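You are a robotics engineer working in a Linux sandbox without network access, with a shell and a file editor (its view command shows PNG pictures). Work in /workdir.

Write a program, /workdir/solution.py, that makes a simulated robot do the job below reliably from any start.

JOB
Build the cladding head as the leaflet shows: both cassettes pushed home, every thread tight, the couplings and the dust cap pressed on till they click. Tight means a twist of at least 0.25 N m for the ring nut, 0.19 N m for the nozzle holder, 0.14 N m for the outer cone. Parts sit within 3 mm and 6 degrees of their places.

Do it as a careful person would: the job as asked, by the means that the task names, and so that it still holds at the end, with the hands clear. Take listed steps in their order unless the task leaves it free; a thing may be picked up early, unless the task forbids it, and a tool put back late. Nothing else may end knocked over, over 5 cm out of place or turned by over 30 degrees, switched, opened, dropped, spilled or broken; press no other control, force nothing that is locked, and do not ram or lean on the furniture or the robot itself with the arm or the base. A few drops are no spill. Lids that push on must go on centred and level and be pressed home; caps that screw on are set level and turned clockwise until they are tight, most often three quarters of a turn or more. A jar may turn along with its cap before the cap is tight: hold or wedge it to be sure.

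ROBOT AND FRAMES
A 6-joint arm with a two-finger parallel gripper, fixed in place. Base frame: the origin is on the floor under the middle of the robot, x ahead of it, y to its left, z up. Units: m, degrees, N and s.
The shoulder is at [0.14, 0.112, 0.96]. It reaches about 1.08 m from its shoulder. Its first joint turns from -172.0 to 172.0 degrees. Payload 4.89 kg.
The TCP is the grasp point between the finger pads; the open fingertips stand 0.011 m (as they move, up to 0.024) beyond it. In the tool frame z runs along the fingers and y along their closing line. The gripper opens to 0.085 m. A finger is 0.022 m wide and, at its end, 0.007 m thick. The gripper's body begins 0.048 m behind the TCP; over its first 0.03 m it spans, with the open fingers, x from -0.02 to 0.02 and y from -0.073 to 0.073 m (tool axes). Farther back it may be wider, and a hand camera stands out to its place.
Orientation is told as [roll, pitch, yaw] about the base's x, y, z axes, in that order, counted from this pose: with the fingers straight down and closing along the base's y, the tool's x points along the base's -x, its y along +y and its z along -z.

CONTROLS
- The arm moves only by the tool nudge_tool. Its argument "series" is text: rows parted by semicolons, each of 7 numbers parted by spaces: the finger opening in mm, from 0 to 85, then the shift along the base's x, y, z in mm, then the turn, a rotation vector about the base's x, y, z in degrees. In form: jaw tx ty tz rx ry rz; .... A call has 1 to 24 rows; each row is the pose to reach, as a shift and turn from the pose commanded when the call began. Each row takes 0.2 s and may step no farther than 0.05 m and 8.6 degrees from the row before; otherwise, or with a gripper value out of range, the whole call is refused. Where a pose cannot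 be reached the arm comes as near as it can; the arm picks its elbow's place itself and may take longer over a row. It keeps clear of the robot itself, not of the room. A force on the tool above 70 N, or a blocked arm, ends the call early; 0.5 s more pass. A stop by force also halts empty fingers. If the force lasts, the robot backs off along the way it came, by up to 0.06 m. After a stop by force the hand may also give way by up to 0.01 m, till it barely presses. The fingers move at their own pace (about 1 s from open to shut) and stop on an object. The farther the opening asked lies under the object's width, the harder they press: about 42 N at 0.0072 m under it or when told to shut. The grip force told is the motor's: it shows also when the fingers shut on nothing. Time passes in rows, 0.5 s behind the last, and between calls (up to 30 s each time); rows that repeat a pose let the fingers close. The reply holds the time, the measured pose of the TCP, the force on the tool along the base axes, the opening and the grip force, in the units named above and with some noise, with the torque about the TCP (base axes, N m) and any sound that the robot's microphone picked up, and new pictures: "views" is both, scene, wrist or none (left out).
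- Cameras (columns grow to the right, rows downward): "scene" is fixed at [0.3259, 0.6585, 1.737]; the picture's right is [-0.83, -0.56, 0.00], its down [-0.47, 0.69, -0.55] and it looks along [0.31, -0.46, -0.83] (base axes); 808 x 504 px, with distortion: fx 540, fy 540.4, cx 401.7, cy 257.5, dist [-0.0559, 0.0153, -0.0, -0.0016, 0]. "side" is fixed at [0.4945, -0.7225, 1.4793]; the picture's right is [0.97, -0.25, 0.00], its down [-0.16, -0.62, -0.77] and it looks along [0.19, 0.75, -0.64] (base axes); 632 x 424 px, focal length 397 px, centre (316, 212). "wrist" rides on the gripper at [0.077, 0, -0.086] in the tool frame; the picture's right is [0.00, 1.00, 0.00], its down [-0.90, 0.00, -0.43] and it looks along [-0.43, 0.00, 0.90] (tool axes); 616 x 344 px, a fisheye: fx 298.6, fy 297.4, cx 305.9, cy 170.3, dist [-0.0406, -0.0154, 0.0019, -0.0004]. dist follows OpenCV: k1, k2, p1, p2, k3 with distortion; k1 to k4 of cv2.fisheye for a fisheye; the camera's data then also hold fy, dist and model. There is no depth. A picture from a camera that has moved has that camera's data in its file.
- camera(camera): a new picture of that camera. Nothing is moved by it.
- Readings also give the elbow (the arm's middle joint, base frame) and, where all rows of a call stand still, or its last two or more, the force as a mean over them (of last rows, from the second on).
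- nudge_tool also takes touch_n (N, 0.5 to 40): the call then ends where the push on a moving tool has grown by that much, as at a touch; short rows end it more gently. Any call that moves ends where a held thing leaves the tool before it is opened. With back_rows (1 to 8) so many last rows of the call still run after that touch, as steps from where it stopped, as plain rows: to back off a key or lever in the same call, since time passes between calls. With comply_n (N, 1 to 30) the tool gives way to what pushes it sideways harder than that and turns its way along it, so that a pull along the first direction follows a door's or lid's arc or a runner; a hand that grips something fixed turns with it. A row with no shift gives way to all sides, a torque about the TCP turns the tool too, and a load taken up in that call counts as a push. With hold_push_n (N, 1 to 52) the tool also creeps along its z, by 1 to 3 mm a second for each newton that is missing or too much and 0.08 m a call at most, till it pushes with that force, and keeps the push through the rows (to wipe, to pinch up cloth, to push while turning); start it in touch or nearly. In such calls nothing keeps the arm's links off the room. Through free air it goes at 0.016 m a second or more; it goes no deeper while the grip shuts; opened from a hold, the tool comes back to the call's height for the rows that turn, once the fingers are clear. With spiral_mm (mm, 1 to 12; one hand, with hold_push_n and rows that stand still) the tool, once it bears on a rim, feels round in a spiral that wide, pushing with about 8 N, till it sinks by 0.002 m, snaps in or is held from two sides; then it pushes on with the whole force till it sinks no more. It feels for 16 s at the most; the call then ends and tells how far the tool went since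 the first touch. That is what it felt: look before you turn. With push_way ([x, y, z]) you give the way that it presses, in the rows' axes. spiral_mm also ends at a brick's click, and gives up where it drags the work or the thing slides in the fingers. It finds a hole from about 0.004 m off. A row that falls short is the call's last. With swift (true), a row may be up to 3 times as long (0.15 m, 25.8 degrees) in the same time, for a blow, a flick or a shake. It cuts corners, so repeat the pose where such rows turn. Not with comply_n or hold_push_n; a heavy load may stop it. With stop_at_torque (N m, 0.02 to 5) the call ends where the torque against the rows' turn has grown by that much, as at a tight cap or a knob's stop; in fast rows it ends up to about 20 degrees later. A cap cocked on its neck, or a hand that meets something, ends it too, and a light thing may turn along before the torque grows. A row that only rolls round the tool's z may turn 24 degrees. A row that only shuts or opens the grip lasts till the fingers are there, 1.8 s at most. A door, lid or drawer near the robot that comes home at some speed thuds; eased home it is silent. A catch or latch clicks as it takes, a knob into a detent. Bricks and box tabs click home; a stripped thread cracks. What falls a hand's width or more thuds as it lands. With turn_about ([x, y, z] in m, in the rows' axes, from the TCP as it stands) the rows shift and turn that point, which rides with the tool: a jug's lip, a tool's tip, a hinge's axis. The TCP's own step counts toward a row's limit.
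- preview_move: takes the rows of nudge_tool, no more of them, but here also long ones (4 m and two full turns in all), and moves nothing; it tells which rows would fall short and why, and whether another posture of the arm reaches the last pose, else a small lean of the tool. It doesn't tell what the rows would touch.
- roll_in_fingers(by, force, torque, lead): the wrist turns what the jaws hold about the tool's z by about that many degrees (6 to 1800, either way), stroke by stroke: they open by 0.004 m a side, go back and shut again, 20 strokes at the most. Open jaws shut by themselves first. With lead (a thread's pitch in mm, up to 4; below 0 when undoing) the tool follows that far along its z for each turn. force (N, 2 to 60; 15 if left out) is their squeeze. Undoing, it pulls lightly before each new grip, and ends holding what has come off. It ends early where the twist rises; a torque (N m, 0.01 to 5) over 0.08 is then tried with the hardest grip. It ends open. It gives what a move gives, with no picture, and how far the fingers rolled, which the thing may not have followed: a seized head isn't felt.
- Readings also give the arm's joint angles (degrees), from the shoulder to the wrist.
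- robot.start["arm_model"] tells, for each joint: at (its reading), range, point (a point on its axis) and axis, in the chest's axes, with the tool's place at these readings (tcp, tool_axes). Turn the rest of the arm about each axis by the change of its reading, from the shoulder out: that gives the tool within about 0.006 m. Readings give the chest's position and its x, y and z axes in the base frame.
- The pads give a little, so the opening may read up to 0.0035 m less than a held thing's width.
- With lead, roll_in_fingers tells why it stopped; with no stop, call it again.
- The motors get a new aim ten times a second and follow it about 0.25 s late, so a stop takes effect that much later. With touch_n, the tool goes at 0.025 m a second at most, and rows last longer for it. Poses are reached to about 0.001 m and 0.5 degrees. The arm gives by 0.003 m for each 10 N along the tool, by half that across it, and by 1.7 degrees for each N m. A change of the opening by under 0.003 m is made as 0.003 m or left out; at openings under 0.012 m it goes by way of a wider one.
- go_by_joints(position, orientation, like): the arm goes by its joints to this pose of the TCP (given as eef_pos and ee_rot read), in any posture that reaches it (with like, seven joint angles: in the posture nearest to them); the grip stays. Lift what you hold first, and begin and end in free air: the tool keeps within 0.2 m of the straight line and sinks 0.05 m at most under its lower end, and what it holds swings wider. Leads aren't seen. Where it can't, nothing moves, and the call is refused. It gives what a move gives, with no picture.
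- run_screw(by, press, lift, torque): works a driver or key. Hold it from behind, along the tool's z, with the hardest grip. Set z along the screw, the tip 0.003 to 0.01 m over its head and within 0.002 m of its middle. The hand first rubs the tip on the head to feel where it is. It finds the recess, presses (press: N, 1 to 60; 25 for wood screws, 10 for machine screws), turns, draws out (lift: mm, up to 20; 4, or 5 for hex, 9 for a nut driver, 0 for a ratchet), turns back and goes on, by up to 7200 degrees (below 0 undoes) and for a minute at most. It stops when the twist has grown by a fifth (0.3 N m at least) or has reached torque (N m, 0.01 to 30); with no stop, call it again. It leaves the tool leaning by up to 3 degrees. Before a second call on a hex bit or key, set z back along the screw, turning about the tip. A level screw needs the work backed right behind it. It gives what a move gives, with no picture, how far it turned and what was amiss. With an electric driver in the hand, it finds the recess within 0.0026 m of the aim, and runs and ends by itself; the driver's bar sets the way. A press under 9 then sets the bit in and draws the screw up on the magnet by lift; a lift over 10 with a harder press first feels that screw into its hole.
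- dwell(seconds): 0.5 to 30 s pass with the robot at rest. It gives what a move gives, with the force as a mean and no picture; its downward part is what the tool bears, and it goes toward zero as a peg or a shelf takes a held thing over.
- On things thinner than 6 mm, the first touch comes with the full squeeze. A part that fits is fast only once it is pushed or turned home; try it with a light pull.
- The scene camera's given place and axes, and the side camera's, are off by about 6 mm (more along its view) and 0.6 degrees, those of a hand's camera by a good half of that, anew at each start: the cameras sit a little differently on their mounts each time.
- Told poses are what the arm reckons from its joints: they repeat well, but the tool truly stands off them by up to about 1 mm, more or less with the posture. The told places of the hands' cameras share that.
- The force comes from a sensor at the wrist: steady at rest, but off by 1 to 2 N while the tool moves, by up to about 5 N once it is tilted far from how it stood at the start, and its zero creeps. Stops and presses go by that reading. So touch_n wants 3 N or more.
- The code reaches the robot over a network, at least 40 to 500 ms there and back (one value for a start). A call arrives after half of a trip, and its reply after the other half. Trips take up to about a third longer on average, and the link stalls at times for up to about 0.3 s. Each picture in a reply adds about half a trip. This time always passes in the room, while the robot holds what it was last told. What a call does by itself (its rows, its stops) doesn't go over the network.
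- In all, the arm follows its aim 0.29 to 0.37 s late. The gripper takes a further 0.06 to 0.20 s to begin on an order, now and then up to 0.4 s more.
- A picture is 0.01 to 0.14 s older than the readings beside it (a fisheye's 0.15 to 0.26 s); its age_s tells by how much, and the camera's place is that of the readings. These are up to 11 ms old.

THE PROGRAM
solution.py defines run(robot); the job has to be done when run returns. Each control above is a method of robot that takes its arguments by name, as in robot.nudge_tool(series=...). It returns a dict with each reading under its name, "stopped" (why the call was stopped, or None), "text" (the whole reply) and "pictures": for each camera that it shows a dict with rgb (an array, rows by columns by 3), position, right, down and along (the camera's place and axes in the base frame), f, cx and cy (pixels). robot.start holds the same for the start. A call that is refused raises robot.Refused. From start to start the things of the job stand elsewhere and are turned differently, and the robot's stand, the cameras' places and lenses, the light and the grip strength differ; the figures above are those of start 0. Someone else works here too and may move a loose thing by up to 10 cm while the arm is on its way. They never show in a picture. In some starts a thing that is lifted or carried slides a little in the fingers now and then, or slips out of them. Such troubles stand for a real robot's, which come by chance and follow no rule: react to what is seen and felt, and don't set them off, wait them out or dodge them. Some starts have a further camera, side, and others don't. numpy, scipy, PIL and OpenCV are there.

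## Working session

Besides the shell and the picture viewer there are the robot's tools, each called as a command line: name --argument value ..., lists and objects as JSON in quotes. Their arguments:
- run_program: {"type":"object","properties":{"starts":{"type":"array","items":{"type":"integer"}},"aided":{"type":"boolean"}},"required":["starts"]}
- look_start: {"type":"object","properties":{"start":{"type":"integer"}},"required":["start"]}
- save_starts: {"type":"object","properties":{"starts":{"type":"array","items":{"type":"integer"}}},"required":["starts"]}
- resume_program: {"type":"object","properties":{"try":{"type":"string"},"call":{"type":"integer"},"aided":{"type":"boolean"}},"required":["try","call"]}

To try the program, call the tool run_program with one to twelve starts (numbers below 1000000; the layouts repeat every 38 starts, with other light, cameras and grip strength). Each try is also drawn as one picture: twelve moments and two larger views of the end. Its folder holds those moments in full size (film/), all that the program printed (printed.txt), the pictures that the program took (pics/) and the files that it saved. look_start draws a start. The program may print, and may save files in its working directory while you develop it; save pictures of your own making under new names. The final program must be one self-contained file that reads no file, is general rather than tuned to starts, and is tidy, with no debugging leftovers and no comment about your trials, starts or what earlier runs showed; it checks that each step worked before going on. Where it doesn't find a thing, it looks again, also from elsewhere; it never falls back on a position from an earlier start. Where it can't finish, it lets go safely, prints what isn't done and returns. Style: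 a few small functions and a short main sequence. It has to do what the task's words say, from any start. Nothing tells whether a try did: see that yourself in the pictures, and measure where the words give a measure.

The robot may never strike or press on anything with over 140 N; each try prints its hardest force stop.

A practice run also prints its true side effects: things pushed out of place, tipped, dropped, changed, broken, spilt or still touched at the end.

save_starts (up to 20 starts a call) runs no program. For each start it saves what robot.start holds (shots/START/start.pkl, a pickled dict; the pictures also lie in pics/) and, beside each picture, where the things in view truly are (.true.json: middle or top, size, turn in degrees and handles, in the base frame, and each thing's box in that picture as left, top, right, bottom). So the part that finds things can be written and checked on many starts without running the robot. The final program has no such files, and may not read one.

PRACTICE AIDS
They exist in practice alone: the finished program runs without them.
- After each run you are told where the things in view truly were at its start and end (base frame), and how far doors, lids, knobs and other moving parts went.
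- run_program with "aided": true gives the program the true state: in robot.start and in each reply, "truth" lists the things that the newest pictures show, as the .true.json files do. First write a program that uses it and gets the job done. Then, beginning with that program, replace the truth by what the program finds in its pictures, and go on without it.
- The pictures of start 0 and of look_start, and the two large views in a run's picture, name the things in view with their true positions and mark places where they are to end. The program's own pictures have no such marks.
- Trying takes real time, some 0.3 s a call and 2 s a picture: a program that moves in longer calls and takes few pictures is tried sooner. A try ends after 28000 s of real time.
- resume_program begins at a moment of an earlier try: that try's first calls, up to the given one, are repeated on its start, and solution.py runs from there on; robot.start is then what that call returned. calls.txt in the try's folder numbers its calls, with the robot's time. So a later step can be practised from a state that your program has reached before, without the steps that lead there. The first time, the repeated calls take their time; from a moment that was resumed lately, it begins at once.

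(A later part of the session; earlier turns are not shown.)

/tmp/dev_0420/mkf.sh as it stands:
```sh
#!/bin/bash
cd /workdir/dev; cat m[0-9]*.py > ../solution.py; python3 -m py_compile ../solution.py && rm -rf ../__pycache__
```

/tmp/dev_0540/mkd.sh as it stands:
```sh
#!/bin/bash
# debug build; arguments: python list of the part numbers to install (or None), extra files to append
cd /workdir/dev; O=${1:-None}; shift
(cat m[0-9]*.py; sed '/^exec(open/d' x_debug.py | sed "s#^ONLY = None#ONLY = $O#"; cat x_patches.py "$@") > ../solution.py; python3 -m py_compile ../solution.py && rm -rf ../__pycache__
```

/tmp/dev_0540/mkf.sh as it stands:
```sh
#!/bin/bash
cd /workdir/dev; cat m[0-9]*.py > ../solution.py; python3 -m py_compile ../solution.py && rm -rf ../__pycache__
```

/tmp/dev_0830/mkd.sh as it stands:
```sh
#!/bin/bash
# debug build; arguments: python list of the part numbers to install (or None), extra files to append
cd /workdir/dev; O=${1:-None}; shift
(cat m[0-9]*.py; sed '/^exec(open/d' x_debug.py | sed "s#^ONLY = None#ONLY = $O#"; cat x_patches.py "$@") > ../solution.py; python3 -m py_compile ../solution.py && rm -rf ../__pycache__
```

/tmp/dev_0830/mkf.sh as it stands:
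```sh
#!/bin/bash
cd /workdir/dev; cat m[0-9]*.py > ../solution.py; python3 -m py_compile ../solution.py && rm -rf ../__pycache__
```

```bash
cd /workdir && cat dev/x_debug.py dev/x_patches.py; cat dev/m40_parts.py
```

```text
# ================================================================ development aids (not part of the final program)
import pickle, time, os, traceback
np.set_printoptions(precision=2, suppress=True, linewidth=200)
ONLY = None
TRACE = open('trace.txt', 'w'); EVENTS = []; IMS = []; G = {}
def log(*a): print(*a, file=TRACE, flush=True)
def d6(T): return np.r_[T[:3, 3], turn_of(T)]
PLAIN = ('clock','eef_pos','ee_rot','wrist_force','mean force','wrist_torque','finger_gap','finger_force','joint angles','elbow',"joints allow a turn about the tool's z of",'chest position','chest axes')
class Proxy:
    def __init__(s, robot, n=0): s.r=robot; s.start=robot.start; s.Refused=robot.Refused; s.n=n; s.clock=0; s.pics=0
    def __getattr__(s, name):
        f=getattr(s.r,name)
        def g(**kw):
            c=G.get('c'); spy='truth' in s.start and c and c.part and name=='nudge_tool' and G.get('spy')
            if spy: kw['views']='wrist'
            try: r=f(**kw)
            except s.Refused as e: log('      REFUSED', name, kw, e); raise
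            s.n+=1; s.clock=r.get('clock',0); s.pics+=bool(r.get('pictures'))
            extra=[l for l in r['text'].split('\n') if l.split(':')[0] not in PLAIN+('stops so far',)]
            opt=' '.join('%s=%s'%(k,v) for k,v in kw.items() if k not in ('series','views','push_way'))
            F=np.array(r['wrist_force'])
            line=' | '.join(extra).replace("; the commanded pose now lies on the row's line, as far along as the tool got",'').replace('the force on the tool changed by as much as was asked','touch')
            log('      %s[%d] %s %s p %s gap %.1f/%s g %.0f F %s %s'%('!' if extra else ' ',s.n,name[:5],opt,np.round(1000*np.array(r['eef_pos']),1),1000*r['finger_gap'],kw.get('series','-').split()[0][:4],r['finger_force'],F,line))
            if spy:
                B=pose(1000*np.array(r['eef_pos']),Rotation.from_euler('xyz',r['ee_rot'],degrees=True).as_matrix())@DOWN; k=c.part.kind; m=k.middle(B@c.held)
                for t in r.get('truth',[]):
                    if t['name']==k.name and norm(1000*np.array(t['centre'])-m)<25: log('         TRUE off',1000*np.array(t['centre'])-m,'tilt',t['tilt'],'yaw',t['yaw'],'belief tilt %.1f'%angle_between((B@c.held)[:3,2],Z),'hand heading %.0f'%heading_of(B[:3,2]))
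            return r
        return g
def crop(view,items,centre,half,size=260,gain=1.2):
    d=unit(centre-view.eye); r=unit(np.cross(d,view.pose[:3,1])); u=np.cross(r,d)
    g=np.linspace(-half,half,size); A,B=np.meshgrid(g,-g)
    im=np.clip(sample(view.rgb,view.project(centre+A[...,None]*r+B[...,None]*u))*gain,0,255).astype(np.uint8)[...,::-1].copy()
    for k,(sh,T) in enumerate(items):
        P=carry(T,sh.edge_points[sh.outline(carry(inv(T),view.eye))])-view.eye
        P=P[P@d>1]; P=P*(norm(centre-view.eye)/(P@d))[:,None]
        for x,y in zip(P@r,P@u): cv2.circle(im,(int(round(((x+half)/(2*half)*(size-1))*4)),int(round(((half-y)/(2*half)*(size-1))*4))),2,[(0,255,0),(255,0,255),(0,255,255)][k%3],-1,cv2.LINE_AA,2)
    return im
def snap(view,kind,T,label):
    im=crop(view,[(kind.shape,T)],kind.middle(T),kind.shape.radius*1.15+10); label='%d %s'%(view.n,label)
    cv2.putText(im,label,(3,12),0,0.42,(0,0,0),3); cv2.putText(im,label,(3,12),0,0.42,(255,255,255),1)
    os.makedirs('snaps',exist_ok=True); cv2.imwrite('snaps/%03d_%04d.jpg'%(len(IMS),view.n),im); IMS.append(1)
def state(c):
    return dict(mount=c.mount,body=c.body,leaflet=c.leaflet,cloth=c.cloth,spots=c.spots,rack=c.rack.pose,held=c.held,part=None if c.part is None else c.parts.index(c.part),
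                parts=[{k:v for k,v in vars(p).items() if k not in ('kind','seat','way','entry','slack','outlook','depth','torque','clicks','stand_off')} for p in c.parts],aim=c.arm.aim,jaw=c.arm.jaw,n=c.arm.robot.n,clock=c.arm.robot.clock)
def restore(c,s):
    c.mount,c.body,c.leaflet,c.cloth,c.spots,c.rack.pose=(s[k] for k in ('mount','body','leaflet','cloth','spots','rack'))
    for p,d in zip(c.parts,s['parts']): vars(p).update(d)
    c.arm.aim,c.arm.jaw,c.arm.robot.n=s['aim'],s['jaw'],s['n']
def event(tag,view,**kw): EVENTS.append(dict(tag=tag,view=view.n,state=state(G['c']),**kw))
def patch(owner,name):
    def deco(f):
        orig=globals()[name] if owner is None else getattr(owner,name)
        def g(*a,**k): return f(orig,*a,**k)
        if owner is None: globals()[name]=g
        else: setattr(owner,name,g)
    return deco
def lean(T): return '%.0f%s'%(angle_between(T[:3,2],-Z),'u' if T[2,0]>0 else 'd')
def where(c,p,T=None):
    T=p.pose if T is None else T
    return 'None' if T is None else '(%.0f %.0f %.1f t%.0f h%.0f)'%(*p.kind.middle(T),angle_between(T[:3,2],Z),heading_of(T[:3,2 if abs(T[2,2])<.9 else 0]))
exec(open('/workdir/dev/x_patches.py').read())
@patch(Cell,'view')
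def _(orig,c):
    v=orig(c); v.n=c.arm.robot.n; EVENTS.append(dict(tag='view',view=v.n,tool=v.tool,gap=c.arm.gap,pic={k:x for k,x in c.arm.reply['pictures']['wrist'].items() if k!='rgb'}))
    os.makedirs('views',exist_ok=True); cv2.imwrite('views/%d.png'%v.n,v.rgb.astype(np.uint8)[...,::-1]); return v
@patch(Cell,'survey')
def _(orig,c):
    if c.arm.reply['clock']>1:
        import glob
        for f in sorted(glob.glob('/workdir/runs/*/state*.pkl'),reverse=True):
            s=pickle.load(open(f,'rb'))
            if abs(s.get('clock',c.arm.reply['clock'])-c.arm.reply['clock'])<.5 and norm((s['aim']-c.arm.pose)[:3,3])<2.5: log('RESUMED',f); return restore(c,s)
        raise SystemExit('no state')
    t=time.process_time(); orig(c); log('SURVEY %.0fs body'%(time.process_time()-t),d6(c.body),'mount',d6(inv(NOMINAL_MOUNT)@c.mount),'leaf',d6(inv(c.body)@c.leaflet)[[0,1,5]],'rack',where(c,c.rack))
    for p in c.parts: log('   ',p.kind.name,where(c,p))
@patch(Cell,'take_stock')
def _(orig,c,views,grid,least):
    before=[p.pose for p in c.parts]; r=c.rack.pose; EVENTS.append(dict(tag='stock',view=views[-1].n,views=[v.n for v in views],state=state(c),grid=grid[[0,-1]][:,[0,-1]],shape=grid.shape,least=least)); orig(c,views,grid,least)
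    if r is None: return
    log('  STOCK of %d views'%len(views),'rack',where(c,c.rack))
    for p,T in zip(c.parts,before):
        if T is not p.pose or T is None:
            log('  SEARCHED',p.kind.name,where(c,p))
            if p.pose is not None: snap(min(views,key=lambda v:norm(v.eye-p.kind.middle(p.pose))),p.kind,p.pose,'found')
@patch(Part,'lose')
def _(orig,p,*a): log('  LOST',p.kind.name,traceback.extract_stack()[-3].name); orig(p,*a)
@patch(Cell,'confirm')
def _(orig,c,part,T,view):
    seen=orig(c,part,T,view); k=part.kind; S=T if seen is None else seen; event('confirm',view,part=c.parts.index(part),T=T,seen=seen)
    m=edge_match(k.shape,S,view); l=c.lookout([view],subject=carry(T,k.shape.skin[::9])).likeness(k,S,[0])[0]
    log('  confirm',k.name,'NO' if seen is None else k.middle(seen)-k.middle(T),turn_of(S@inv(T)),'match %.2f like %.2f'%(m,l)); snap(view,k,S,'conf %s %.2f %.2f'%('NO'*(seen is None),m,l)); return seen
@patch(None,'next_move')
def _(orig,c,part):
    t=time.process_time(); EVENTS.append(dict(tag='plan',view=c.arm.robot.n,state=state(c),part=c.parts.index(part))); m=orig(c,part); g=m.grasp
    log(' PLAN %.1fs'%(time.process_time()-t),m.part.kind.name,'seat' if m.act is put_on else m.act.__name__.upper()+' '+where(c,m.part,g.goal),'%.2f'%m.score,'%.2f'%g.score,lean(g.start@g.hold.tool),lean(g.goal@g.hold.tool),'w %.0f open %.0f'%(g.hold.width,g.opening),'from',where(c,m.part)); return m
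@patch(None,'look_in_hand')
def _(orig,c,T):
    h=c.held; orig(c,T); v=c.view(); k=c.part.kind; event('hand',v,before=h,middle=c.grasp.hold.middle); A=v.tool@h; frame=v.tool@pose(carry(h,c.grasp.hold.middle))
    seen=fit(k.shape,A,[v],np.array([2,.3,2,.5,3,.5]),frame,(),WIDE_REACHES); m=edge_match(k.shape,seen,v)
    log('  in hand',d6(inv(frame)@seen@inv(A)@frame),'match %.2f'%m,'' if np.allclose(h,c.held,atol=1e-3) else 'CHANGED %s'%d6(inv(frame)@v.tool@c.held@inv(A)@frame)); snap(v,k,v.tool@c.held,'hand %.2f'%m)
@patch(None,'left_to_go')
def _(orig,c):
    r=orig(c)
    if G.get('left')!=r: log('   left %.1f'%r,d6(inv(c.grasp.goal)@c.arm.pose@c.held))
    G['left']=r; return r
@patch(Cell,'on_its_way')
def _(orig,c,part,views):
    r=orig(c,part,views); home=c.home(part); event('seated',views[-1],views=[v.n for v in views],part=c.parts.index(part),home=home,result=r); S=pose(min(r[0],200)*c.way(part))@home
    log('  seated',part.kind.name,len(views),'views %.2f score %.2f'%r)
    for view in views: snap(view,part.kind,S,'seat %.1f s%.2f'%r)
    return r
@patch(None,'advance')
def _(orig,c,part):
    try: orig(c,part)
    except Trouble as e:
        log('  TROUBLE',repr(e))
        if not isinstance(e,Changed): print('  trouble at %d:'%c.arm.robot.n,e)
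        raise
@patch(None,'install')
def _(orig,c,part):
    if part.fitted or (ONLY and c.parts.index(part) not in ONLY): return
    i=c.parts.index(part); log('== %d %s call %d t %.0f'%(i,part.kind.name,c.arm.robot.n,c.arm.robot.clock)); pickle.dump(state(c),open('state%d.pkl'%i,'wb')); orig(c,part)
@patch(None,'build')
def _(orig,c): G['c']=c; orig(c)
@patch(None,'run')
def _(orig,robot):
    t=time.time(); p=Proxy(robot)
    try: orig(p)
    except Exception: log(traceback.format_exc()); raise
    finally: pickle.dump(EVENTS,open('events.pkl','wb')); print('calls',p.n,'clock %.0f real %.0f cpu %.0f'%(p.clock,time.time()-t,time.process_time()))
@patch(None,'line_up')
def _(orig,c,*a): G['spy']=True; orig(c,*a)
@patch(None,'fasten')
def _(orig,c): G['spy']=False; orig(c)


# ---------------------------------------------------------------- the parts

TABLE = 740.
STEEL, DARK, WHITE, YELLOW, ORANGE, RED, GREEN, BLUE, BROWN, BRASS, COPPER, GLASS, CLOTH = range(13)
PORTS = {RED: shift(20, 62, 66), BLUE: shift(-20, 62, 66), GREEN: shift(0, -62, 66)}
SLOTS = {YELLOW: 18.55, ORANGE: 42.55}
SOCKETS = [turn(a * Z) @ shift(51.5, 0, 27.5) @ turn(-15 * Y) for a in (45, -45, 135, -135)]


def body_shapes():
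    """The body's post and ports alone, then with its housing, then also with its foot plate."""
    face = shift(-38, 0, 0) @ turn(-90 * Y)
    post = [lathe(STEEL, (12, 66), (12, 108), (0, 108)),
            block(STEEL, (-8.5, 8.5), (-8.5, 8.5), (108, 128)),
            lathe(STEEL, (7.8, 128), (7.8, 168), (0, 168)),
            *(lathe(colour, (11.55, 0), (11.55, .1), (4.75, .1), (4.75, 0), at=T) for colour, T in PORTS.items())]
    housing = [block(DARK, (-38, 38), (-82, 82), (10, 66)),
               *(block(DARK, (z + .25, z + 12.65), (-20.4, 20.4), (0, .05), face) for z in SLOTS.values())]
    plate = block(STEEL, (-52, 52), (-104, 104), (0, 10))
    return Shape(*post), Shape(*housing, *post), Shape(*housing, *post, plate, spacing=2.5)


def cassette_shape(colour):
    return Shape(prism(colour, [(0, -20), (56, -20), (58.2, -17.8), (58.2, 17.8), (56, 20), (0, 20)], .5, 12.4),
                 block(colour, (-4.4, 0), (-24.7, 24.7), (0, 15)), block(colour, (-27, -4.4), (-6.9, 6.9), (1, 15)),
                 disc(GLASS, 15.7, shift(38.2, 0, 12.4)))


def coupling_shape(colour):
    return Shape(lathe(STEEL, (0, 0), (3.2, 0), (4, .8), (4, 14)),
                 lathe(colour, (4, 14), (7.85, 14), (7.85, 32.8), (6.6, 34), (4.5, 34)),
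                 lathe(STEEL, (4.5, 34), (4.5, 41), (0, 41)), disc(STEEL, 2.9, shift(z=41)))


def carrier_shape():
    arm = [(19, -11), (50, -11)] + [(56 + 12.6 * np.cos(a), 12.6 * np.sin(a)) for a in np.linspace(-1.8, 1.8, 17)]
    return Shape(lathe(STEEL, (0, 0), (22.1, 0), (22.1, 24.4), (0, 24.4)),
                 block(CLOTH, (-8.7, 8.7), (-8.7, 8.7), (24.4, 24.45)),
                 *(prism(STEEL, arm + [(50, 11), (19, 11)], 0, 10, turn(a * Z)) for a in (45, -45, 135, -135)),
                 *(lathe(STEEL, (9, -18), (9, 0), (4.4, 0), (4.4, -14), (0, -14), at=T, sides=24) for T in SOCKETS))


POST_AND_PORTS, BODY, BODY_AND_PLATE = body_shapes()
RACK_HOLES = [(x, y, 20) for x in (-23, 23) for y in (-69, -23, 23, 69)]
RACK_SHAPE = Shape(block(DARK, (-46, 46), (-92, 92), (0, 20)), *(disc(DARK, 5.6, pose(p)) for p in RACK_HOLES),
                   spacing=2.5)
LEAFLET = Shape(prism(WHITE, [(0, 0), (150, 0), (150, 260)], -212, 212, turn(90 * X)), spacing=4)
JET_SHAPE = Shape(lathe(COPPER, (0, 0), (3.2, 0), (3.8, .6), (3.8, 15), (7.1, 16.7), (7.1, 28.8), (3.1, 28.8),
                        (3.1, 40.5), (1.7, 47.5), (0, 47.5)))
INNER_SHAPE = Shape(lathe(BRASS, (0, 0), (4, 0), (4, 6), (7.5, 8), (8, 10.4), (8, 15.5), (2, 36.5), (0, 36.5)))
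HOLDER_SHAPE = Shape(lathe(BRASS, (0, 14), (8.5, 14), (8.5, 0), (17, 0), (17, 20), (10, 20), (10, 28), (5.6, 28),
                           (5.6, 18), (0, 18)))
OUTER_SHAPE = Shape(lathe(COPPER, (0, 10), (10.3, 10), (10.3, 0), (15, 0), (15, 10.5), (8, 29.6), (5.6, 29.6),
                          (5.6, 36.8), (3.9, 36.8), (3.9, 30), (0, 30)))
CAP_SHAPE = Shape(lathe(RED, (0, 0), (9.8, 0), (9.8, 13.8), (0, 13.8)), disc(RED, 6.6, turn(180 * X)))


def patch_points(xs, zs):
    across = np.linspace(*xs, 9 if xs[0] < xs[1] else 1)
    return np.array([(x, 0, z) for x in across for z in np.arange(zs[0], zs[1] + .1, .5)])


class Kind:
    """A sort of part: its shape, where the pads may take it, and how it may rest on the table.

    The pads close along its y on a band between two heights, and keep above its floor. It looks the
    same after a turn by its period (0: any). Its tilts are those at which it comes to rest, the
    handiest one first. It can be fitted by a hand at one of its leans.
    """

    def __init__(self, name, colour, shape, width, band, floor=1.5, period=0, tilts=(0,), leans=range(0, 71, 5),
                 span=(0, 0)):
        self.name, self.colour, self.shape, self.waist = name, colour, shape, np.mean(band) * Z
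        self.floor, self.period, self.tilts, self.leans = floor, period, tilts, leans
        self.grips = [(twist, width, patch_points(span, band), [(-X, 7.2)] * (period == 360))
                      for twist in ((0, 45) if period == 90 else (0,))]
        self.rests = [self.grounded(turn(tilt * Y)) for tilt in tilts]

    def spare_grips(self, tilt):
        """Grips that are good enough to move it: a cassette by its sides, a part that lies level by its ends."""
        if self.period == 360:
            return [(0, 40, patch_points((8, 30), (2, 12)), [(X, 3)])]
        middle = self.shape.centre + np.array([(x, y, 0) for x in np.arange(-3, 3.1, .5) for y in (-2, 0, 2)])
        return [(twist, 2 * self.shape.centre[2], middle, []) for twist in (90, -90)] if tilt == 90 else []

    def middle(self, T):
        return carry(T, self.shape.centre)

    def lift(self, T):
        """How far above the table its lowest point is."""
        return carry(T, self.shape.faces)[..., 2].min() - TABLE

    def grounded(self, T):
        return shift(z=-self.lift(T)) @ T

    def resting_tilt(self, T):
        return min(self.tilts, key=lambda tilt: abs(tilt - angle_between(T[:3, 2], Z)))

    def settled(self, T):
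        """The resting pose that it falls into when it is let go at T."""
        tilt = self.resting_tilt(T)
        rest = turn(heading_of(T[:3, 2] if tilt % 180 else np.cross(T[:3, 1], Z)) * Z) @ turn(tilt * Y)
        return self.grounded(pose(self.middle(T) - self.middle(rest)) @ rest)

    def lookalikes(self, T):
        """Other resting poses that can be mistaken for T: turned end for end, or stood up."""
        others = [turn(180 * Z) @ T, np.eye(4)] if abs(T[2, 2]) < .9 else [T @ turn(180 * X)] * (180 in self.tilts)
        others = [pose(carry(T, self.waist) - carry(other, self.waist)) @ other for other in others]
        return [shift(z=self.lift(T) - self.lift(other)) @ other for other in others]

    def righting_tilts(self, tilt):
        """Tilts at which to let go of it so that it comes to rest at the next handier tilt."""
        handier = max((other for other in self.tilts if self.tilts[0] <= other < tilt), default=None)
        return () if handier is None else (55, 65) if tilt - handier == 180 else (handier, handier + 12)


def ring_kind(name, colour, bore, radius, height, **more):
    return Kind(name, colour, Shape(ring(colour, bore, radius, height)), 2 * radius, (1, height - .5), **more)


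RACK = Kind("rack", DARK, RACK_SHAPE, 92, (2, 19), period=180)
LENS, WINDOW = (Kind(name, colour, cassette_shape(colour), 13.8, (2, 14), period=360, tilts=(0, 180), span=(-26, -7))
                for name, colour in (("lens cassette", YELLOW), ("window cassette", ORANGE)))
COUPLINGS = [Kind(name + " coupling", colour, coupling_shape(colour), 15.8, (15, 33), 11, tilts=(90, 0, 180))
             for name, colour in (("red", RED), ("blue", BLUE), ("green", GREEN))]
INSULATOR = ring_kind("insulator ring", WHITE, 12.5, 26, 10)
JACKET = ring_kind("cooling jacket", BLUE, 12.5, 28, 22, tilts=(0, 90))
SPACER = ring_kind("spacer ring", DARK, 12.5, 23, 10)
CARRIER = Kind("jet carrier", STEEL, carrier_shape(), 44.2, (11, 24), 11.5, period=90)
DIFFUSER = ring_kind("gas diffuser", BROWN, 8.6, 18, 10)
NUT = ring_kind("ring nut", STEEL, 8.7, 21, 14, tilts=(0, 90), leans=(0,))
HOLDER = Kind("nozzle holder", BRASS, HOLDER_SHAPE, 34, (2, 19), 3, tilts=(0, 90, 180), leans=(0,))
INNER = Kind("inner cone", BRASS, INNER_SHAPE, 16, (9, 15.5), 7.5, tilts=(0, 106))
OUTER = Kind("outer cone", COPPER, OUTER_SHAPE, 30, (1, 10.5), tilts=(0, 110), leans=(0,))
JET = Kind("powder jet", COPPER, JET_SHAPE, 14.2, (17.5, 28.5), 16.5, tilts=(90, 0))
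CAP = Kind("dust cap", RED, CAP_SHAPE, 19.8, (2, 13), -1, tilts=(0, 90, 180))
```

```bash
cd /workdir && python3 - <<'E'
import cv2,numpy as np,glob
fs=sorted(glob.glob('runs/044_start152007/pics/*_wrist.png'))
n=[int(f.split('/')[-1][:3]) for f in fs]
print(n)
sel=[f for f,k in zip(fs,n) if 160<=k<=200]
ims=[]
for f in sel[:16]:
    im=cv2.imread(f); im=cv2.resize(im,(462,258)); cv2.putText(im,f.split('/')[-1][:3],(5,20),0,.7,(0,0,255),2); ims.append(im)
while len(ims)%4: ims.append(ims[0]*0)
cv2.imwrite('v/f152007.png',np.vstack([np.hstack(ims[i:i+4]) for i in range(0,len(ims),4)]))
E
```

```text
[0, 1, 2, 4, 5, 7, 8, 12, 15, 16, 17, 19, 20, 24, 31, 44, 45, 47, 48, 50, 57, 69, 71, 80, 89, 105, 113, 122, 137, 140, 141, 142, 143, 151, 158, 172, 173, 174, 176, 177, 178, 180, 181, 183, 184, 185, 187, 189, 190, 191, 192, 193, 194, 196, 198, 199, 200, 201, 202, 204, 206, 207, 208, 209, 211, 212, 213, 214, 216, 218, 219, 221, 222, 223]
```

View /workdir/v/f152007.png

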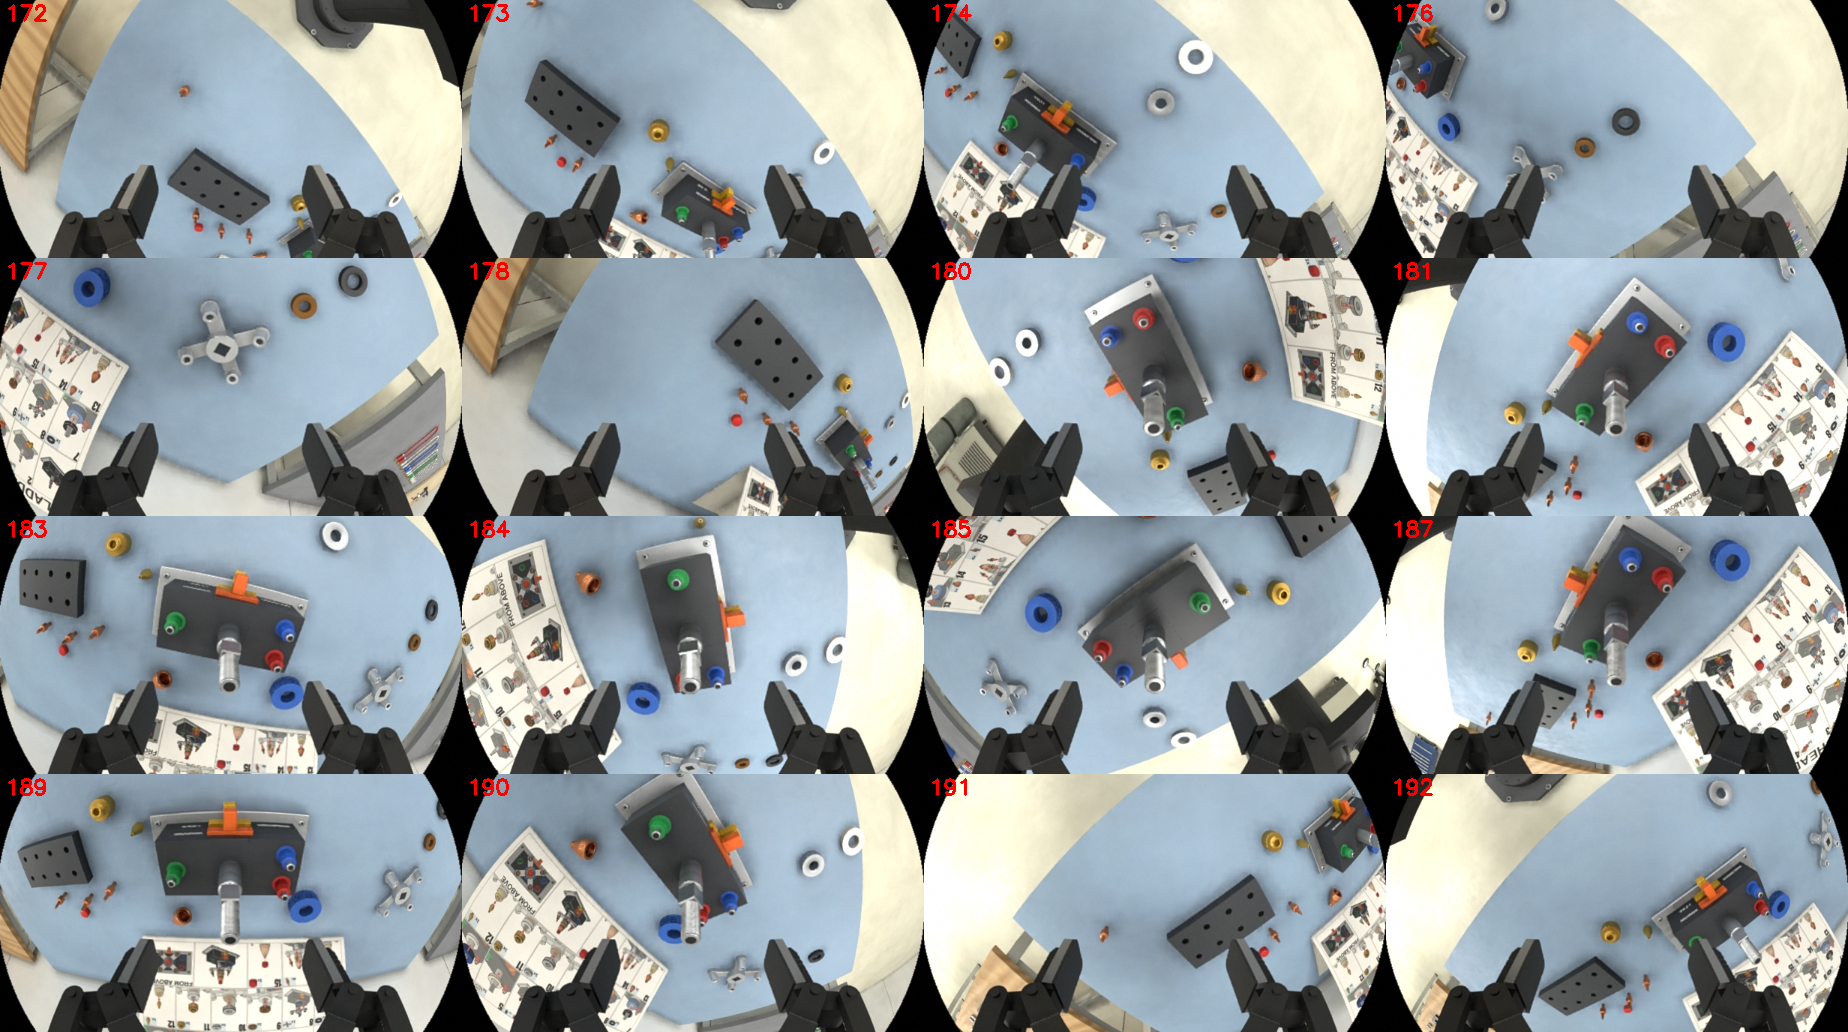

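```bash
cd /workdir && dev/mkd.sh None && cat dev/tr.sh | head -20; cat dev/resurvey.py; sed -n 1,60p dev/tools.py
```

```text
#!/bin/bash
# trace of a run between two calls
awk -v a=$2 -v b=$3 '{ if (match($0,/\[[0-9]+\] (nudge|roll_)/)) { s=substr($0,RSTART+1); n=s+0 } if (n>=a && n<=b) print }' /workdir/runs/$1/trace.txt | sed 's/ | hardest press[^|]*//; s/; the commanded pose is now the measured one//; s/^ *//; s/nudge //' | cut -c1-${4:-190}
exec(open('/workdir/dev/sim.py').read())
for name in sys.argv[1:]:
    r=Run(name); e=[e for e in r.events if e['tag']=='stock'][0]; c=r.cell(e['state']); t=time.time()
    views=[r.view(n,True) for n in e['views']]; c.take_stock(views,table_grid(c.body,340,660),.4); print(name,'%.0fs'%(time.time()-t))
    print(' | '.join('%s %s'%(p.kind.name.split()[0][:5],'None' if p.pose is None else '%.0f %.0f %.1f t%.0f h%.0f'%(*p.kind.middle(p.pose),angle_between(p.pose[:3,2],Z),heading_of(p.pose[:3,2 if abs(p.pose[2,2])<.9 else 0]))) for p in c.parts))
    print('  ',' | '.join(simulate(c)))
import pickle,sys,time,json,glob
def load(*mods):
    g={}
    for m in mods: exec(compile(open(f'/workdir/dev/{m}.py').read(),m+'.py','exec'),g)
    return g
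globals().update({k:v for k,v in load('m00_head','m20_mesh','m30_view').items() if not k.startswith('__')})
from scipy.spatial import cKDTree
np.set_printoptions(precision=2,suppress=True,linewidth=190)
def crop(view,items,centre,half,size=400,gain=1.0):
    "upright close-up with the edges of items [(shape,T)] drawn in"
    d=unit(centre-view.eye); r=unit(np.cross(d,view.pose[:3,1])); u=np.cross(r,d)
    g=np.linspace(-half,half,size); A,B=np.meshgrid(g,-g)
    im=np.clip(sample(view.rgb,view.project(centre+A[...,None]*r+B[...,None]*u))*gain,0,255).astype(np.uint8)[...,::-1].copy()
    for k,(sh,T) in enumerate(items):
        P=carry(T,sh.edge_points[sh.outline(carry(inv(T),view.eye))])-view.eye
        P=P[P@d>1]; P=P*(norm(centre-view.eye)/(P@d))[:,None]
        for x,y in zip(P@r,P@u): cv2.circle(im,(int(round(((x+half)/(2*half)*(size-1))*4)),int(round(((half-y)/(2*half)*(size-1))*4))),3,[(0,255,0),(255,0,255),(0,255,255)][k%3],-1,cv2.LINE_AA,2)
    return im
def sheet(ims,path,cols=4):
    ims=list(ims); ims+=[ims[0]*0]*(-len(ims)%cols)
    cv2.imwrite(path,np.vstack([np.hstack(ims[i:i+cols]) for i in range(0,len(ims),cols)]))
def fit_dims(make,dims,insts,slack,rounds=(3,2,1.5,1,1,1),sig=1.0,free=None):
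    "insts: [[T,views]]; refines dims and poses together"
    names=list(free or dims); d0=dict(dims); dims=dict(dims); nd=len(names); steps=np.zeros((len(insts),6))
    for reach in rounds:
        sh=make(**dims); alts=[make(**{**dims,n:dims[n]+0.1}) for n in names]
        N=nd+6*len(insts); H=np.zeros((N,N)); b=np.zeros(N)
        H[:nd,:nd]+=np.eye(nd)/sig**2; b[:nd]-=np.array([dims[n]-d0[n] for n in names])/sig**2
        for i,(T,views) in enumerate(insts):
            s=slice(nd+6*i,nd+6*i+6); F=1/np.maximum(slack,1e-3)**2; H[s,s]+=np.diag(F); b[s]-=F*steps[i]
            for v in views:
                P,g,f,l,st=edge_terms(sh,T,v,reach)
                if not len(P): continue
                J=np.zeros((len(P),N)); J[:,s]=motion_rows(P,g,pose(carry(T,sh.centre)))
                own=carry(inv(T),P); i0=cKDTree(sh.edge_points).query(own)[1]; key=np.c_[own,3*sh.edge_normals[i0].reshape(-1,6)]
                for k,a in enumerate(alts):
                    j=cKDTree(np.c_[a.edge_points,3*a.edge_normals.reshape(-1,6)]).query(key)[1]
                    J[:,k]=np.clip((((a.edge_points[j]-own)@T[:3,:3].T)*g).sum(1)/0.1,-8,8)
                W=J.T*edge_weights(f,l,st,reach*1.5); H+=W@J; b+=W@f
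        x=np.linalg.solve(H,b)
        for k,n in enumerate(names): dims[n]+=x[k]
        for i,ins in enumerate(insts):
            F=pose(carry(ins[0],sh.centre)); ins[0]=nudged(F,x[nd+6*i:nd+6*i+6])@inv(F)@ins[0]; steps[i]+=x[nd+6*i:nd+6*i+6]
    sd=np.sqrt(np.diag(inv(H)))
    print(' '.join(f'{n}={dims[n]:.2f}'+('?' if sd[k]>0.25 else '') for k,n in enumerate(names)))
    return dims,make(**dims)
def tool_of(r): return pose(np.array(r['eef_pos'])*1000,Rotation.from_euler('xyz',r['ee_rot'],degrees=True).as_matrix())@DOWN
def view_of(l,mount): return View(l['pic'],tool_of(l['r']),l['r']['finger_gap']*1000,mount)
```

run_program --starts '[152007]'

```text
start 152007: the program ran to its end; ended at 558 s after 189 calls; force stops 0; side effects: none; picture: runs/045_start152007/film.png
truly, at the start (base frame, m): lens cassette middle [0.621, 0.451, 0.747], turned -120.0 degrees; window cassette middle [0.565, 0.16, 0.747], turned -42.0 degrees; insulator ring middle [0.481, 0.306, 0.745], turned 46.0 degrees; cooling jacket middle [0.832, 0.326, 0.751], turned -155.0 degrees; spacer ring middle [0.594, 0.604, 0.745], turned -178.0 degrees; jet carrier middle [0.796, 0.537, 0.755], turned 101.0 degrees; gas diffuser middle [0.676, 0.581, 0.745], turned 120.0 degrees; inner cone middle [0.688, 0.077, 0.758], turned -123.0 degrees; powder jet middle [0.805, -0.131, 0.764], turned 160.0 degrees; powder jet middle [0.6, -0.297, 0.764], turned -62.0 degrees; powder jet middle [0.786, 0.005, 0.764], turned -86.0 degrees; powder jet middle [0.81, -0.058, 0.764], turned 128.0 degrees; blue coupling middle [0.615, -0.176, 0.748], turned 19.0 degrees; red coupling middle [0.728, -0.333, 0.748], turned -79.0 degrees; green coupling middle [0.538, -0.007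, 0.748], turned 95.0 degrees; ring nut middle [0.57, 0.314, 0.747], turned 1.0 degrees
truly, at the end (base frame, m): lens cassette middle [0.702, 0.2, 0.765], turned -90.0 degrees; window cassette middle [0.702, 0.2, 0.789], turned -90.0 degrees; insulator ring middle [0.481, 0.306, 0.745], turned 46.0 degrees; cooling jacket middle [0.832, 0.326, 0.751], turned -155.0 degrees; spacer ring middle [0.594, 0.604, 0.745], turned -178.0 degrees; jet carrier middle [0.796, 0.537, 0.755], turned 101.0 degrees; gas diffuser middle [0.676, 0.581, 0.745], turned 120.0 degrees; inner cone middle [0.688, 0.077, 0.758], turned -123.0 degrees; powder jet middle [0.805, -0.131, 0.764], turned 160.0 degrees; powder jet middle [0.6, -0.297, 0.764], turned -62.0 degrees; powder jet middle [0.786, 0.005, 0.764], turned -86.0 degrees; powder jet middle [0.81, -0.058, 0.764], turned 128.0 degrees; blue coupling middle [0.705, 0.262, 0.813], turned 98.0 degrees; red coupling middle [0.745, 0.261, 0.813], turned 100.0 degrees; green coupling middle [0.725, 0.138, 0.813], turned -46.0 degrees; ring nut middle [0.57, 0.314, 0.747], turned 1.0 degrees
  trouble at 188: no way to get hold of the insulator ring
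Stopped: no way to get hold of the insulator ring. Not done: insulator ring, cooling jacket, spacer ring, jet carrier, gas diffuser, ring nut, nozzle holder, inner cone, outer cone, powder jet, powder jet, powder jet, powder jet, dust cap.
calls 189 clock 558 real 245 cpu 67
```

```bash
cd /workdir && cat dev/sim.py; cat dev/m30_view.py
```

```text
exec(open('/workdir/dev/off.py').read())
cv2.setNumThreads(1)
def offline_cell(body,leaf,rp,P):
    r=R_(); r.start=pickle.load(open('/workdir/shots/0/start.pkl','rb')); c=Cell(r,leaflet_steps()); c.body,c.leaflet,c.rack.pose=body,leaf,rp
    for p,T in zip(c.parts,P): p.pose=c.supported(p.kind,T)
    c.spots=carry(body,[(x,y,0) for x in range(-230,330,25) for y in range(-560,560,25)])[:,:2]
    return c
def lean(T): return '%.0f%s'%(angle_between(T[:3,2],-Z),'u' if T[2,0]>0 else 'd')
def simulate(c):
    out=[]
    for part in c.parts:
        moves=[]
        for _ in range(8):
            sort_jets(c)
            try: _,p,g,seat=next_move(c,part); seat=seat is put_on
            except Trouble as e: out.append('FAIL '+str(e)); break
            if g.score<-.5 or not seat: out.append(('' if seat else 'STAGE ')+p.kind.name.split()[0 if p.kind not in (JET,CARRIER,NUT) else 1][:6]+' %.1f'%g.score+(' %s/%s'%(lean(g.start@g.hold.tool),lean(g.goal@g.hold.tool)) if g.score<0 or not seat else ''))
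            if seat: part.pose=g.goal; break
            p.pose=p.kind.settled(g.goal); p.moves+=1
        part.fitted=part.on_body=True; part.pose=c.home(part)
    return out
def from_truth(n):
    body=pickle.load(open('/workdir/dev/bodies.pkl','rb'))[n]; body=body[0] if isinstance(body,tuple) else body
    yaw=heading_of(body[:3,0])
    if abs(yaw)<10: body=shift(round(body[0,3]/25)*25,round(body[1,3]/25)*25,740)
    else: body=shift(body[0,3],body[1,3],740)@turn(np.sign(yaw)*45*Z)
    tr=truth(n); P=[]; extra=iter([(-200,-200),(-200,300),(-220,50),(-220,-100),(-220,150),(-220,-300)])
    for p in leaflet_steps():
        k=p.kind; t=next((t for t in tr if t['name']==k.name),None)
        if t is None: P.append(k.grounded(body@shift(*next(extra)))); continue
        tr.remove(t); R=turn((t['yaw']+(180 if t['tilt']>45 else 90 if k.period==360 else 0))*Z)@turn(t['tilt']*Y)
        P.append(pose(1000*np.array(t['centre'])-k.middle(R))@R)
        if k.lift(P[-1])<1.5: P[-1]=k.grounded(P[-1])
    return body,body@shift(175),body@shift(0,-330),P
if sys.argv[0].endswith('sim.py'):
    for n in map(int,sys.argv[1:]):
        t=time.time(); out=simulate(offline_cell(*(pickle.load(open(f'/tmp/found{n}.pkl','rb')) if os.path.exists(f'/tmp/found{n}.pkl') else from_truth(n)))); print(n,'%.0fs'%(time.time()-t),' | '.join(out),flush=True)


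# ---------------------------------------------------------------- pictures

NOMINAL_MOUNT = shift(77, 0, -86) @ turn(-25.5 * Y) @ turn(90 * Z)
WIDE_REACHES = (8, 6, 4, 3, 2, 1.5, 1, 1)


class View:
    """A picture of the hand's fisheye camera with the tool pose and the opening it was taken at."""

    def __init__(self, picture, tool, gap, mount):
        self.rgb = np.asarray(picture["rgb"], np.float32)
        self.focal = np.array([picture["f"], picture["fy"]])
        self.middle = np.array([picture["cx"], picture["cy"]])
        self.bend = np.r_[np.array(picture["dist"])[3::-1], 1]
        self.size = np.array(self.rgb.shape[1::-1])
        self.tool, self.hand = tool, (hand_shape(gap), tool)
        self.remount(mount)

    def remount(self, mount):
        self.pose = self.tool @ mount
        self.eye = self.pose[:3, 3]

    def project(self, points):
        local = (np.asarray(points) - self.eye) @ self.pose[:3, :3]
        off = np.hypot(local[..., 0], local[..., 1]) + 1e-9
        angle = np.minimum(np.arctan2(off, local[..., 2]), 1.5)
        return self.middle + self.focal * local[..., :2] * (angle * np.polyval(self.bend, angle ** 2) / off)[..., None]

    def rays(self, pixels):
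        flat = (np.asarray(pixels) - self.middle) / self.focal
        angle = off = norm(flat, axis=-1, keepdims=True) + 1e-9
        for _ in range(6):
            angle = off / np.polyval(self.bend, angle ** 2)
        return np.concatenate([flat / off * np.sin(angle), np.cos(angle)], -1) @ self.pose[:3, :3].T

    def on_level(self, pixels, height):
        rays = self.rays(pixels)
        return self.eye + rays * (height - self.eye[2]) / np.minimum(rays[..., 2:], -1e-3)

    def shows(self, pixels, border=4):
        inside = ((pixels > border) & (pixels < self.size - 1 - border)).all(-1)
        return inside & (norm(pixels - self.middle, axis=-1) < self.size[0] / 2 - 12 - border)


def sample(image, pixels, how=cv2.INTER_CUBIC):
    return cv2.remap(image, pixels.astype(np.float32), None, how, borderMode=cv2.BORDER_REPLICATE)


def edge_terms(shape, T, view, reach, others=()):
    """Searches the picture across each visible edge of a shape at the pose T.

    Gives, for each edge point: its place, the pixels that it moves across the edge for each
    millimetre, the pixels from it to the edge in the picture, its length and that edge's strength.
    """
    shown = shape.outline(carry(inv(T), view.eye))
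    points = carry(T, shape.edge_points[shown])
    keep = view.shows(view.project(points))
    for other, place in [view.hand, *others]:
        back = inv(place)
        keep[keep] = ~other.hides(carry(back, view.eye), carry(back, points[keep]))
    shown, points = shown[keep], points[keep]
    if not len(points):
        return np.zeros((0, 3)), np.zeros((0, 3)), *np.zeros((3, 0))
    pixels = view.project(points)
    slopes = np.stack([view.project(points + 0.05 * axis) - pixels for axis in (X, Y, Z)], -1) / 0.05
    along = np.einsum("njk,nk->nj", slopes, shape.edge_steps[shown] @ T[:3, :3].T)
    across = unit(along[:, ::-1] * (1, -1))
    offsets = np.arange(-np.ceil(2 * reach) - 2, np.ceil(2 * reach) + 2.1, 0.5)
    lines = pixels[:, None] + offsets[:, None] * across[:, None]
    profile = sum(sample(view.rgb, lines + s * unit(along)[:, None]) for s in (-0.8, 0.8)) / 2
    strength = 2 * norm(gaussian_filter1d(profile, 1.2, axis=1, order=1), axis=-1)
    peak = (strength[:, 1:-1] >= strength[:, :-2]) & (strength[:, 1:-1] >= strength[:, 2:])
    best = 1 + np.argmax(peak * np.sqrt(strength[:, 1:-1]) * np.exp(-0.5 * (offsets[1:-1] / reach) ** 2), axis=1)
    before, top, after = (strength[np.arange(len(best)), best + k] for k in (-1, 0, 1))
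    found = offsets[best] + 0.25 * np.clip((after - before) / (2 * top - before - after + 1e-6), -1, 1)
    return points, np.einsum("nj,njk->nk", across, slopes), found, norm(along, axis=1), top


def robust_step(rows, found, length, strength, reach, firmness, step):
    """The change of a step that best brings the edges to where they were found, ignoring strays."""
    trust, change = np.minimum(length, 4) / 4 * np.clip((strength - 3) / 20, 0, 1), 0 * step
    for width in (0.9, 0.63, 0.45):
        weighted = rows.T * trust / (1 + ((found - rows @ change) / (width * reach)) ** 2) ** 2
        change = np.linalg.solve(weighted @ rows + firmness, weighted @ found - firmness @ step)
    return change


def motion_rows(points, slopes, frame):
    """How far edge points move in the picture for a shift and a turn in the frame's axes."""
    axes = frame[:3, :3]
    return np.c_[slopes @ axes, np.radians(np.cross(points - frame[:3, 3], slopes) @ axes)]


def fit(shape, T, views, slack, frame=None, others=(), reaches=(4, 3, 2, 1.5, 1, 1)):
    """Moves a pose till the shape's edges lie on those in the pictures.

    slack tells how far it is likely to be off along and about the axes of the frame.
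    """
    frame = pose(carry(T, shape.centre)) if frame is None else frame
    firmness = np.diag(1 / np.maximum(slack, 1e-3) ** 2)
    inner, step = inv(frame) @ T, np.zeros(6)
    for reach in reaches:
        moved = nudged(frame, step)
        points, slopes, found, length, strength = map(np.concatenate, zip(
            *(edge_terms(shape, moved @ inner, view, reach, others) for view in views)))
        rows = motion_rows(points, slopes, pose(moved[:3, 3], frame[:3, :3]))
        step += robust_step(rows, found, length, strength, reach, firmness, step)
    return nudged(frame, step) @ inner


def edge_tally(shape, T, view, others=()):
    """The length of a shape's edges that the picture bears out, and that of all its visible edges."""
    _, _, found, length, strength = edge_terms(shape, T, view, 1, others)
    return (length * (abs(found) < 0.9) * (strength > 6)).sum(), length.sum() + 10


def edge_match(shape, T, view, others=()):
    return np.divide(*edge_tally(shape, T, view, others))
```

```bash
cd /workdir && dev/mkf.sh; cat dev/off.py; grep -v '^  *!\?\[' runs/045_start152007/trace.txt | grep -v '^      ' | sed -n '1,24p;/== 5/,$p' | cut -c1-200; ls runs/*/events.pkl | wc -l; nproc
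```

```text
import pickle,sys,time,json,glob,os
for m in sorted(glob.glob('/workdir/dev/m[0-9]*.py')): exec(compile(open(m).read(),m,'exec'))
exec(open('/workdir/dev/truth.py').read())
_s=open('/workdir/dev/tools.py').read(); exec(_s[_s.index('np.set_printoptions'):_s.index('def fit_dims')])
class R_: pass
def logviews(path,mount=NOMINAL_MOUNT):
    out=[]
    for e in pickle.load(open(path,'rb')):
        r=R_(); r.start=e['r']; a=Arm(r); v=View(e['pic'],a.pose,a.gap,mount); v.tag=e['tag']; v.e=e; out.append(v)
    return out
def bgr(v): return np.clip(v.rgb,0,255).astype(np.uint8)[...,::-1].copy()
def d6(T): return np.r_[T[:3,3],turn_of(T)]
def draw(v,items,im=None):
    im=bgr(v) if im is None else im
    for k,(sh,T) in enumerate(items):
        for x,y in v.project(carry(T,sh.edge_points[sh.outline(carry(inv(T),v.eye))])): cv2.circle(im,(int(x*4),int(y*4)),2,(0,255,0),-1,cv2.LINE_AA,2)
    return im
STARTS=(1,4,6,14,15,22,23,30)
NAMES='STEEL DARK WHITE YELLOW ORANGE RED GREEN BLUE BROWN BRASS COPPER GLASS CLOTH'.split()
def load_start(n):
    body,M=pickle.load(open('/workdir/dev/cal.pkl','rb'))[n]
    return body,logviews(f'/workdir/runs/016_start{n}/log.pkl',M)
def render_full(shape,T,v):
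    eye=carry(inv(T),v.eye); f=np.flatnonzero(shape.fronts(eye)); f=f[np.argsort(-norm(shape.faces[f].mean(1)-eye,axis=1))]
    im=np.full(v.rgb.shape[:2],255,np.uint8)
    for q,c in zip(np.round(v.project(carry(T,shape.faces[f]))*8).astype(np.int32),shape.colours[f]): cv2.fillConvexPoly(im,q,int(c),shift=3)
    return im
_s=open('/workdir/dev/x_debug.py').read(); exec(_s[_s.index('def crop'):_s.index('def snap')]); exec(_s[_s.index('def restore'):_s.index('def event')])
class Run:
    def __init__(s,name):
        s.d=glob.glob(f'/workdir/runs/{name}')[0]; s.events=pickle.load(open(s.d+'/events.pkl','rb')); s.v={e['view']:e for e in s.events if e['tag']=='view'}
        s.last=[e for e in s.events if 'state' in e][-1]['state']
    def cell(s,state):
        if isinstance(state,int): state=pickle.load(open(f'{s.d}/state{state}.pkl','rb'))
        r=R_(); r.start=pickle.load(open('/workdir/shots/0/start.pkl','rb')); c=Cell(r,leaflet_steps()); restore(c,state)
        c.held=state['held']; c.part=None if state['part'] is None else c.parts[state['part']]; return c
    def view(s,n,tint=False):
        p=dict(s.v[n]['pic'],rgb=cv2.imread(s.d+'/views/%d.png'%n)[...,::-1])
        v=View(p,s.v[n]['tool'],s.v[n]['gap'],s.last['mount']); v.n=n
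        if tint: v.tints=tints(v,s.last['cloth'])
        return v
def label(im,t): cv2.putText(im,t,(3,12),0,0.42,(0,0,0),3); cv2.putText(im,t,(3,12),0,0.42,(255,255,255),1); return im
def show(ims,cols=6):
    ims=list(ims); ims+=[ims[0]*0]*(-len(ims)%cols); cv2.imwrite('/workdir/v/a.png',np.vstack([np.hstack(ims[i:i+cols]) for i in range(0,len(ims),cols)]))
SURVEY 28s body [724.88 199.84 739.95  -0.01  -0.    -0.02] mount [-0.64 -0.52 -0.53  0.02  0.22 -0.11] leaf [195.91  30.    -1.25] rack (725 -131 750.0 t0 h0)
    lens cassette (621 451 747.5 t0 h-30)
    window cassette (565 160 747.5 t0 h48)
    red coupling (728 -333 747.9 t90 h105)
    blue coupling (615 -176 747.9 t90 h-161)
    green coupling (538 -7 747.9 t90 h-85)
    insulator ring None
    cooling jacket (832 326 751.0 t0 h0)
    spacer ring (594 604 745.0 t0 h0)
    jet carrier (795 537 754.9 t0 h11)
    gas diffuser (676 581 745.0 t0 h0)
    ring nut (570 313 747.0 t0 h-0)
    nozzle holder (587 -13 754.0 t0 h-0)
    inner cone (688 77 758.2 t0 h0)
    outer cone (857 113 751.6 t110 h-40)
    powder jet (810 -59 763.7 t0 h-0)
    powder jet (786 4 763.7 t0 h0)
    powder jet (600 -297 763.7 t0 h-0)
    powder jet (804 -131 763.7 t0 h0)
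    dust cap (851 -94 746.9 t0 h0)
== 0 lens cassette call 14 t 46
 PLAN 3.3s lens cassette seat 0.80 0.80 10d 10d w 14 open 28 from (621 451 747.5 t0 h-30)
  confirm lens cassette [0.25 0.27 0.  ] [ 0.   -0.   -0.06] match 0.82 like 0.75
  in hand [ 0.21 -0.05 -0.17 -0.02  0.39 -0.02] match 0.74 
== 5 insulator ring call 143 t 371
  STOCK of 11 views rack (725 -131 750.0 t0 h-0)
  SEARCHED insulator ring None
  seated insulator ring 3 views 96.19 score 0.30
  LOST insulator ring look_at_seat
  STOCK of 11 views rack (725 -130 750.0 t0 h-0)
  SEARCHED insulator ring None
  seated insulator ring 3 views 106.15 score 0.31
  LOST insulator ring look_at_seat
  STOCK of 11 views rack (725 -130 750.0 t0 h-0)
  SEARCHED insulator ring (1061 826 764.5 t0 h0)
  TROUBLE DeadEnd('no way to get hold of the insulator ring')
85
2
```

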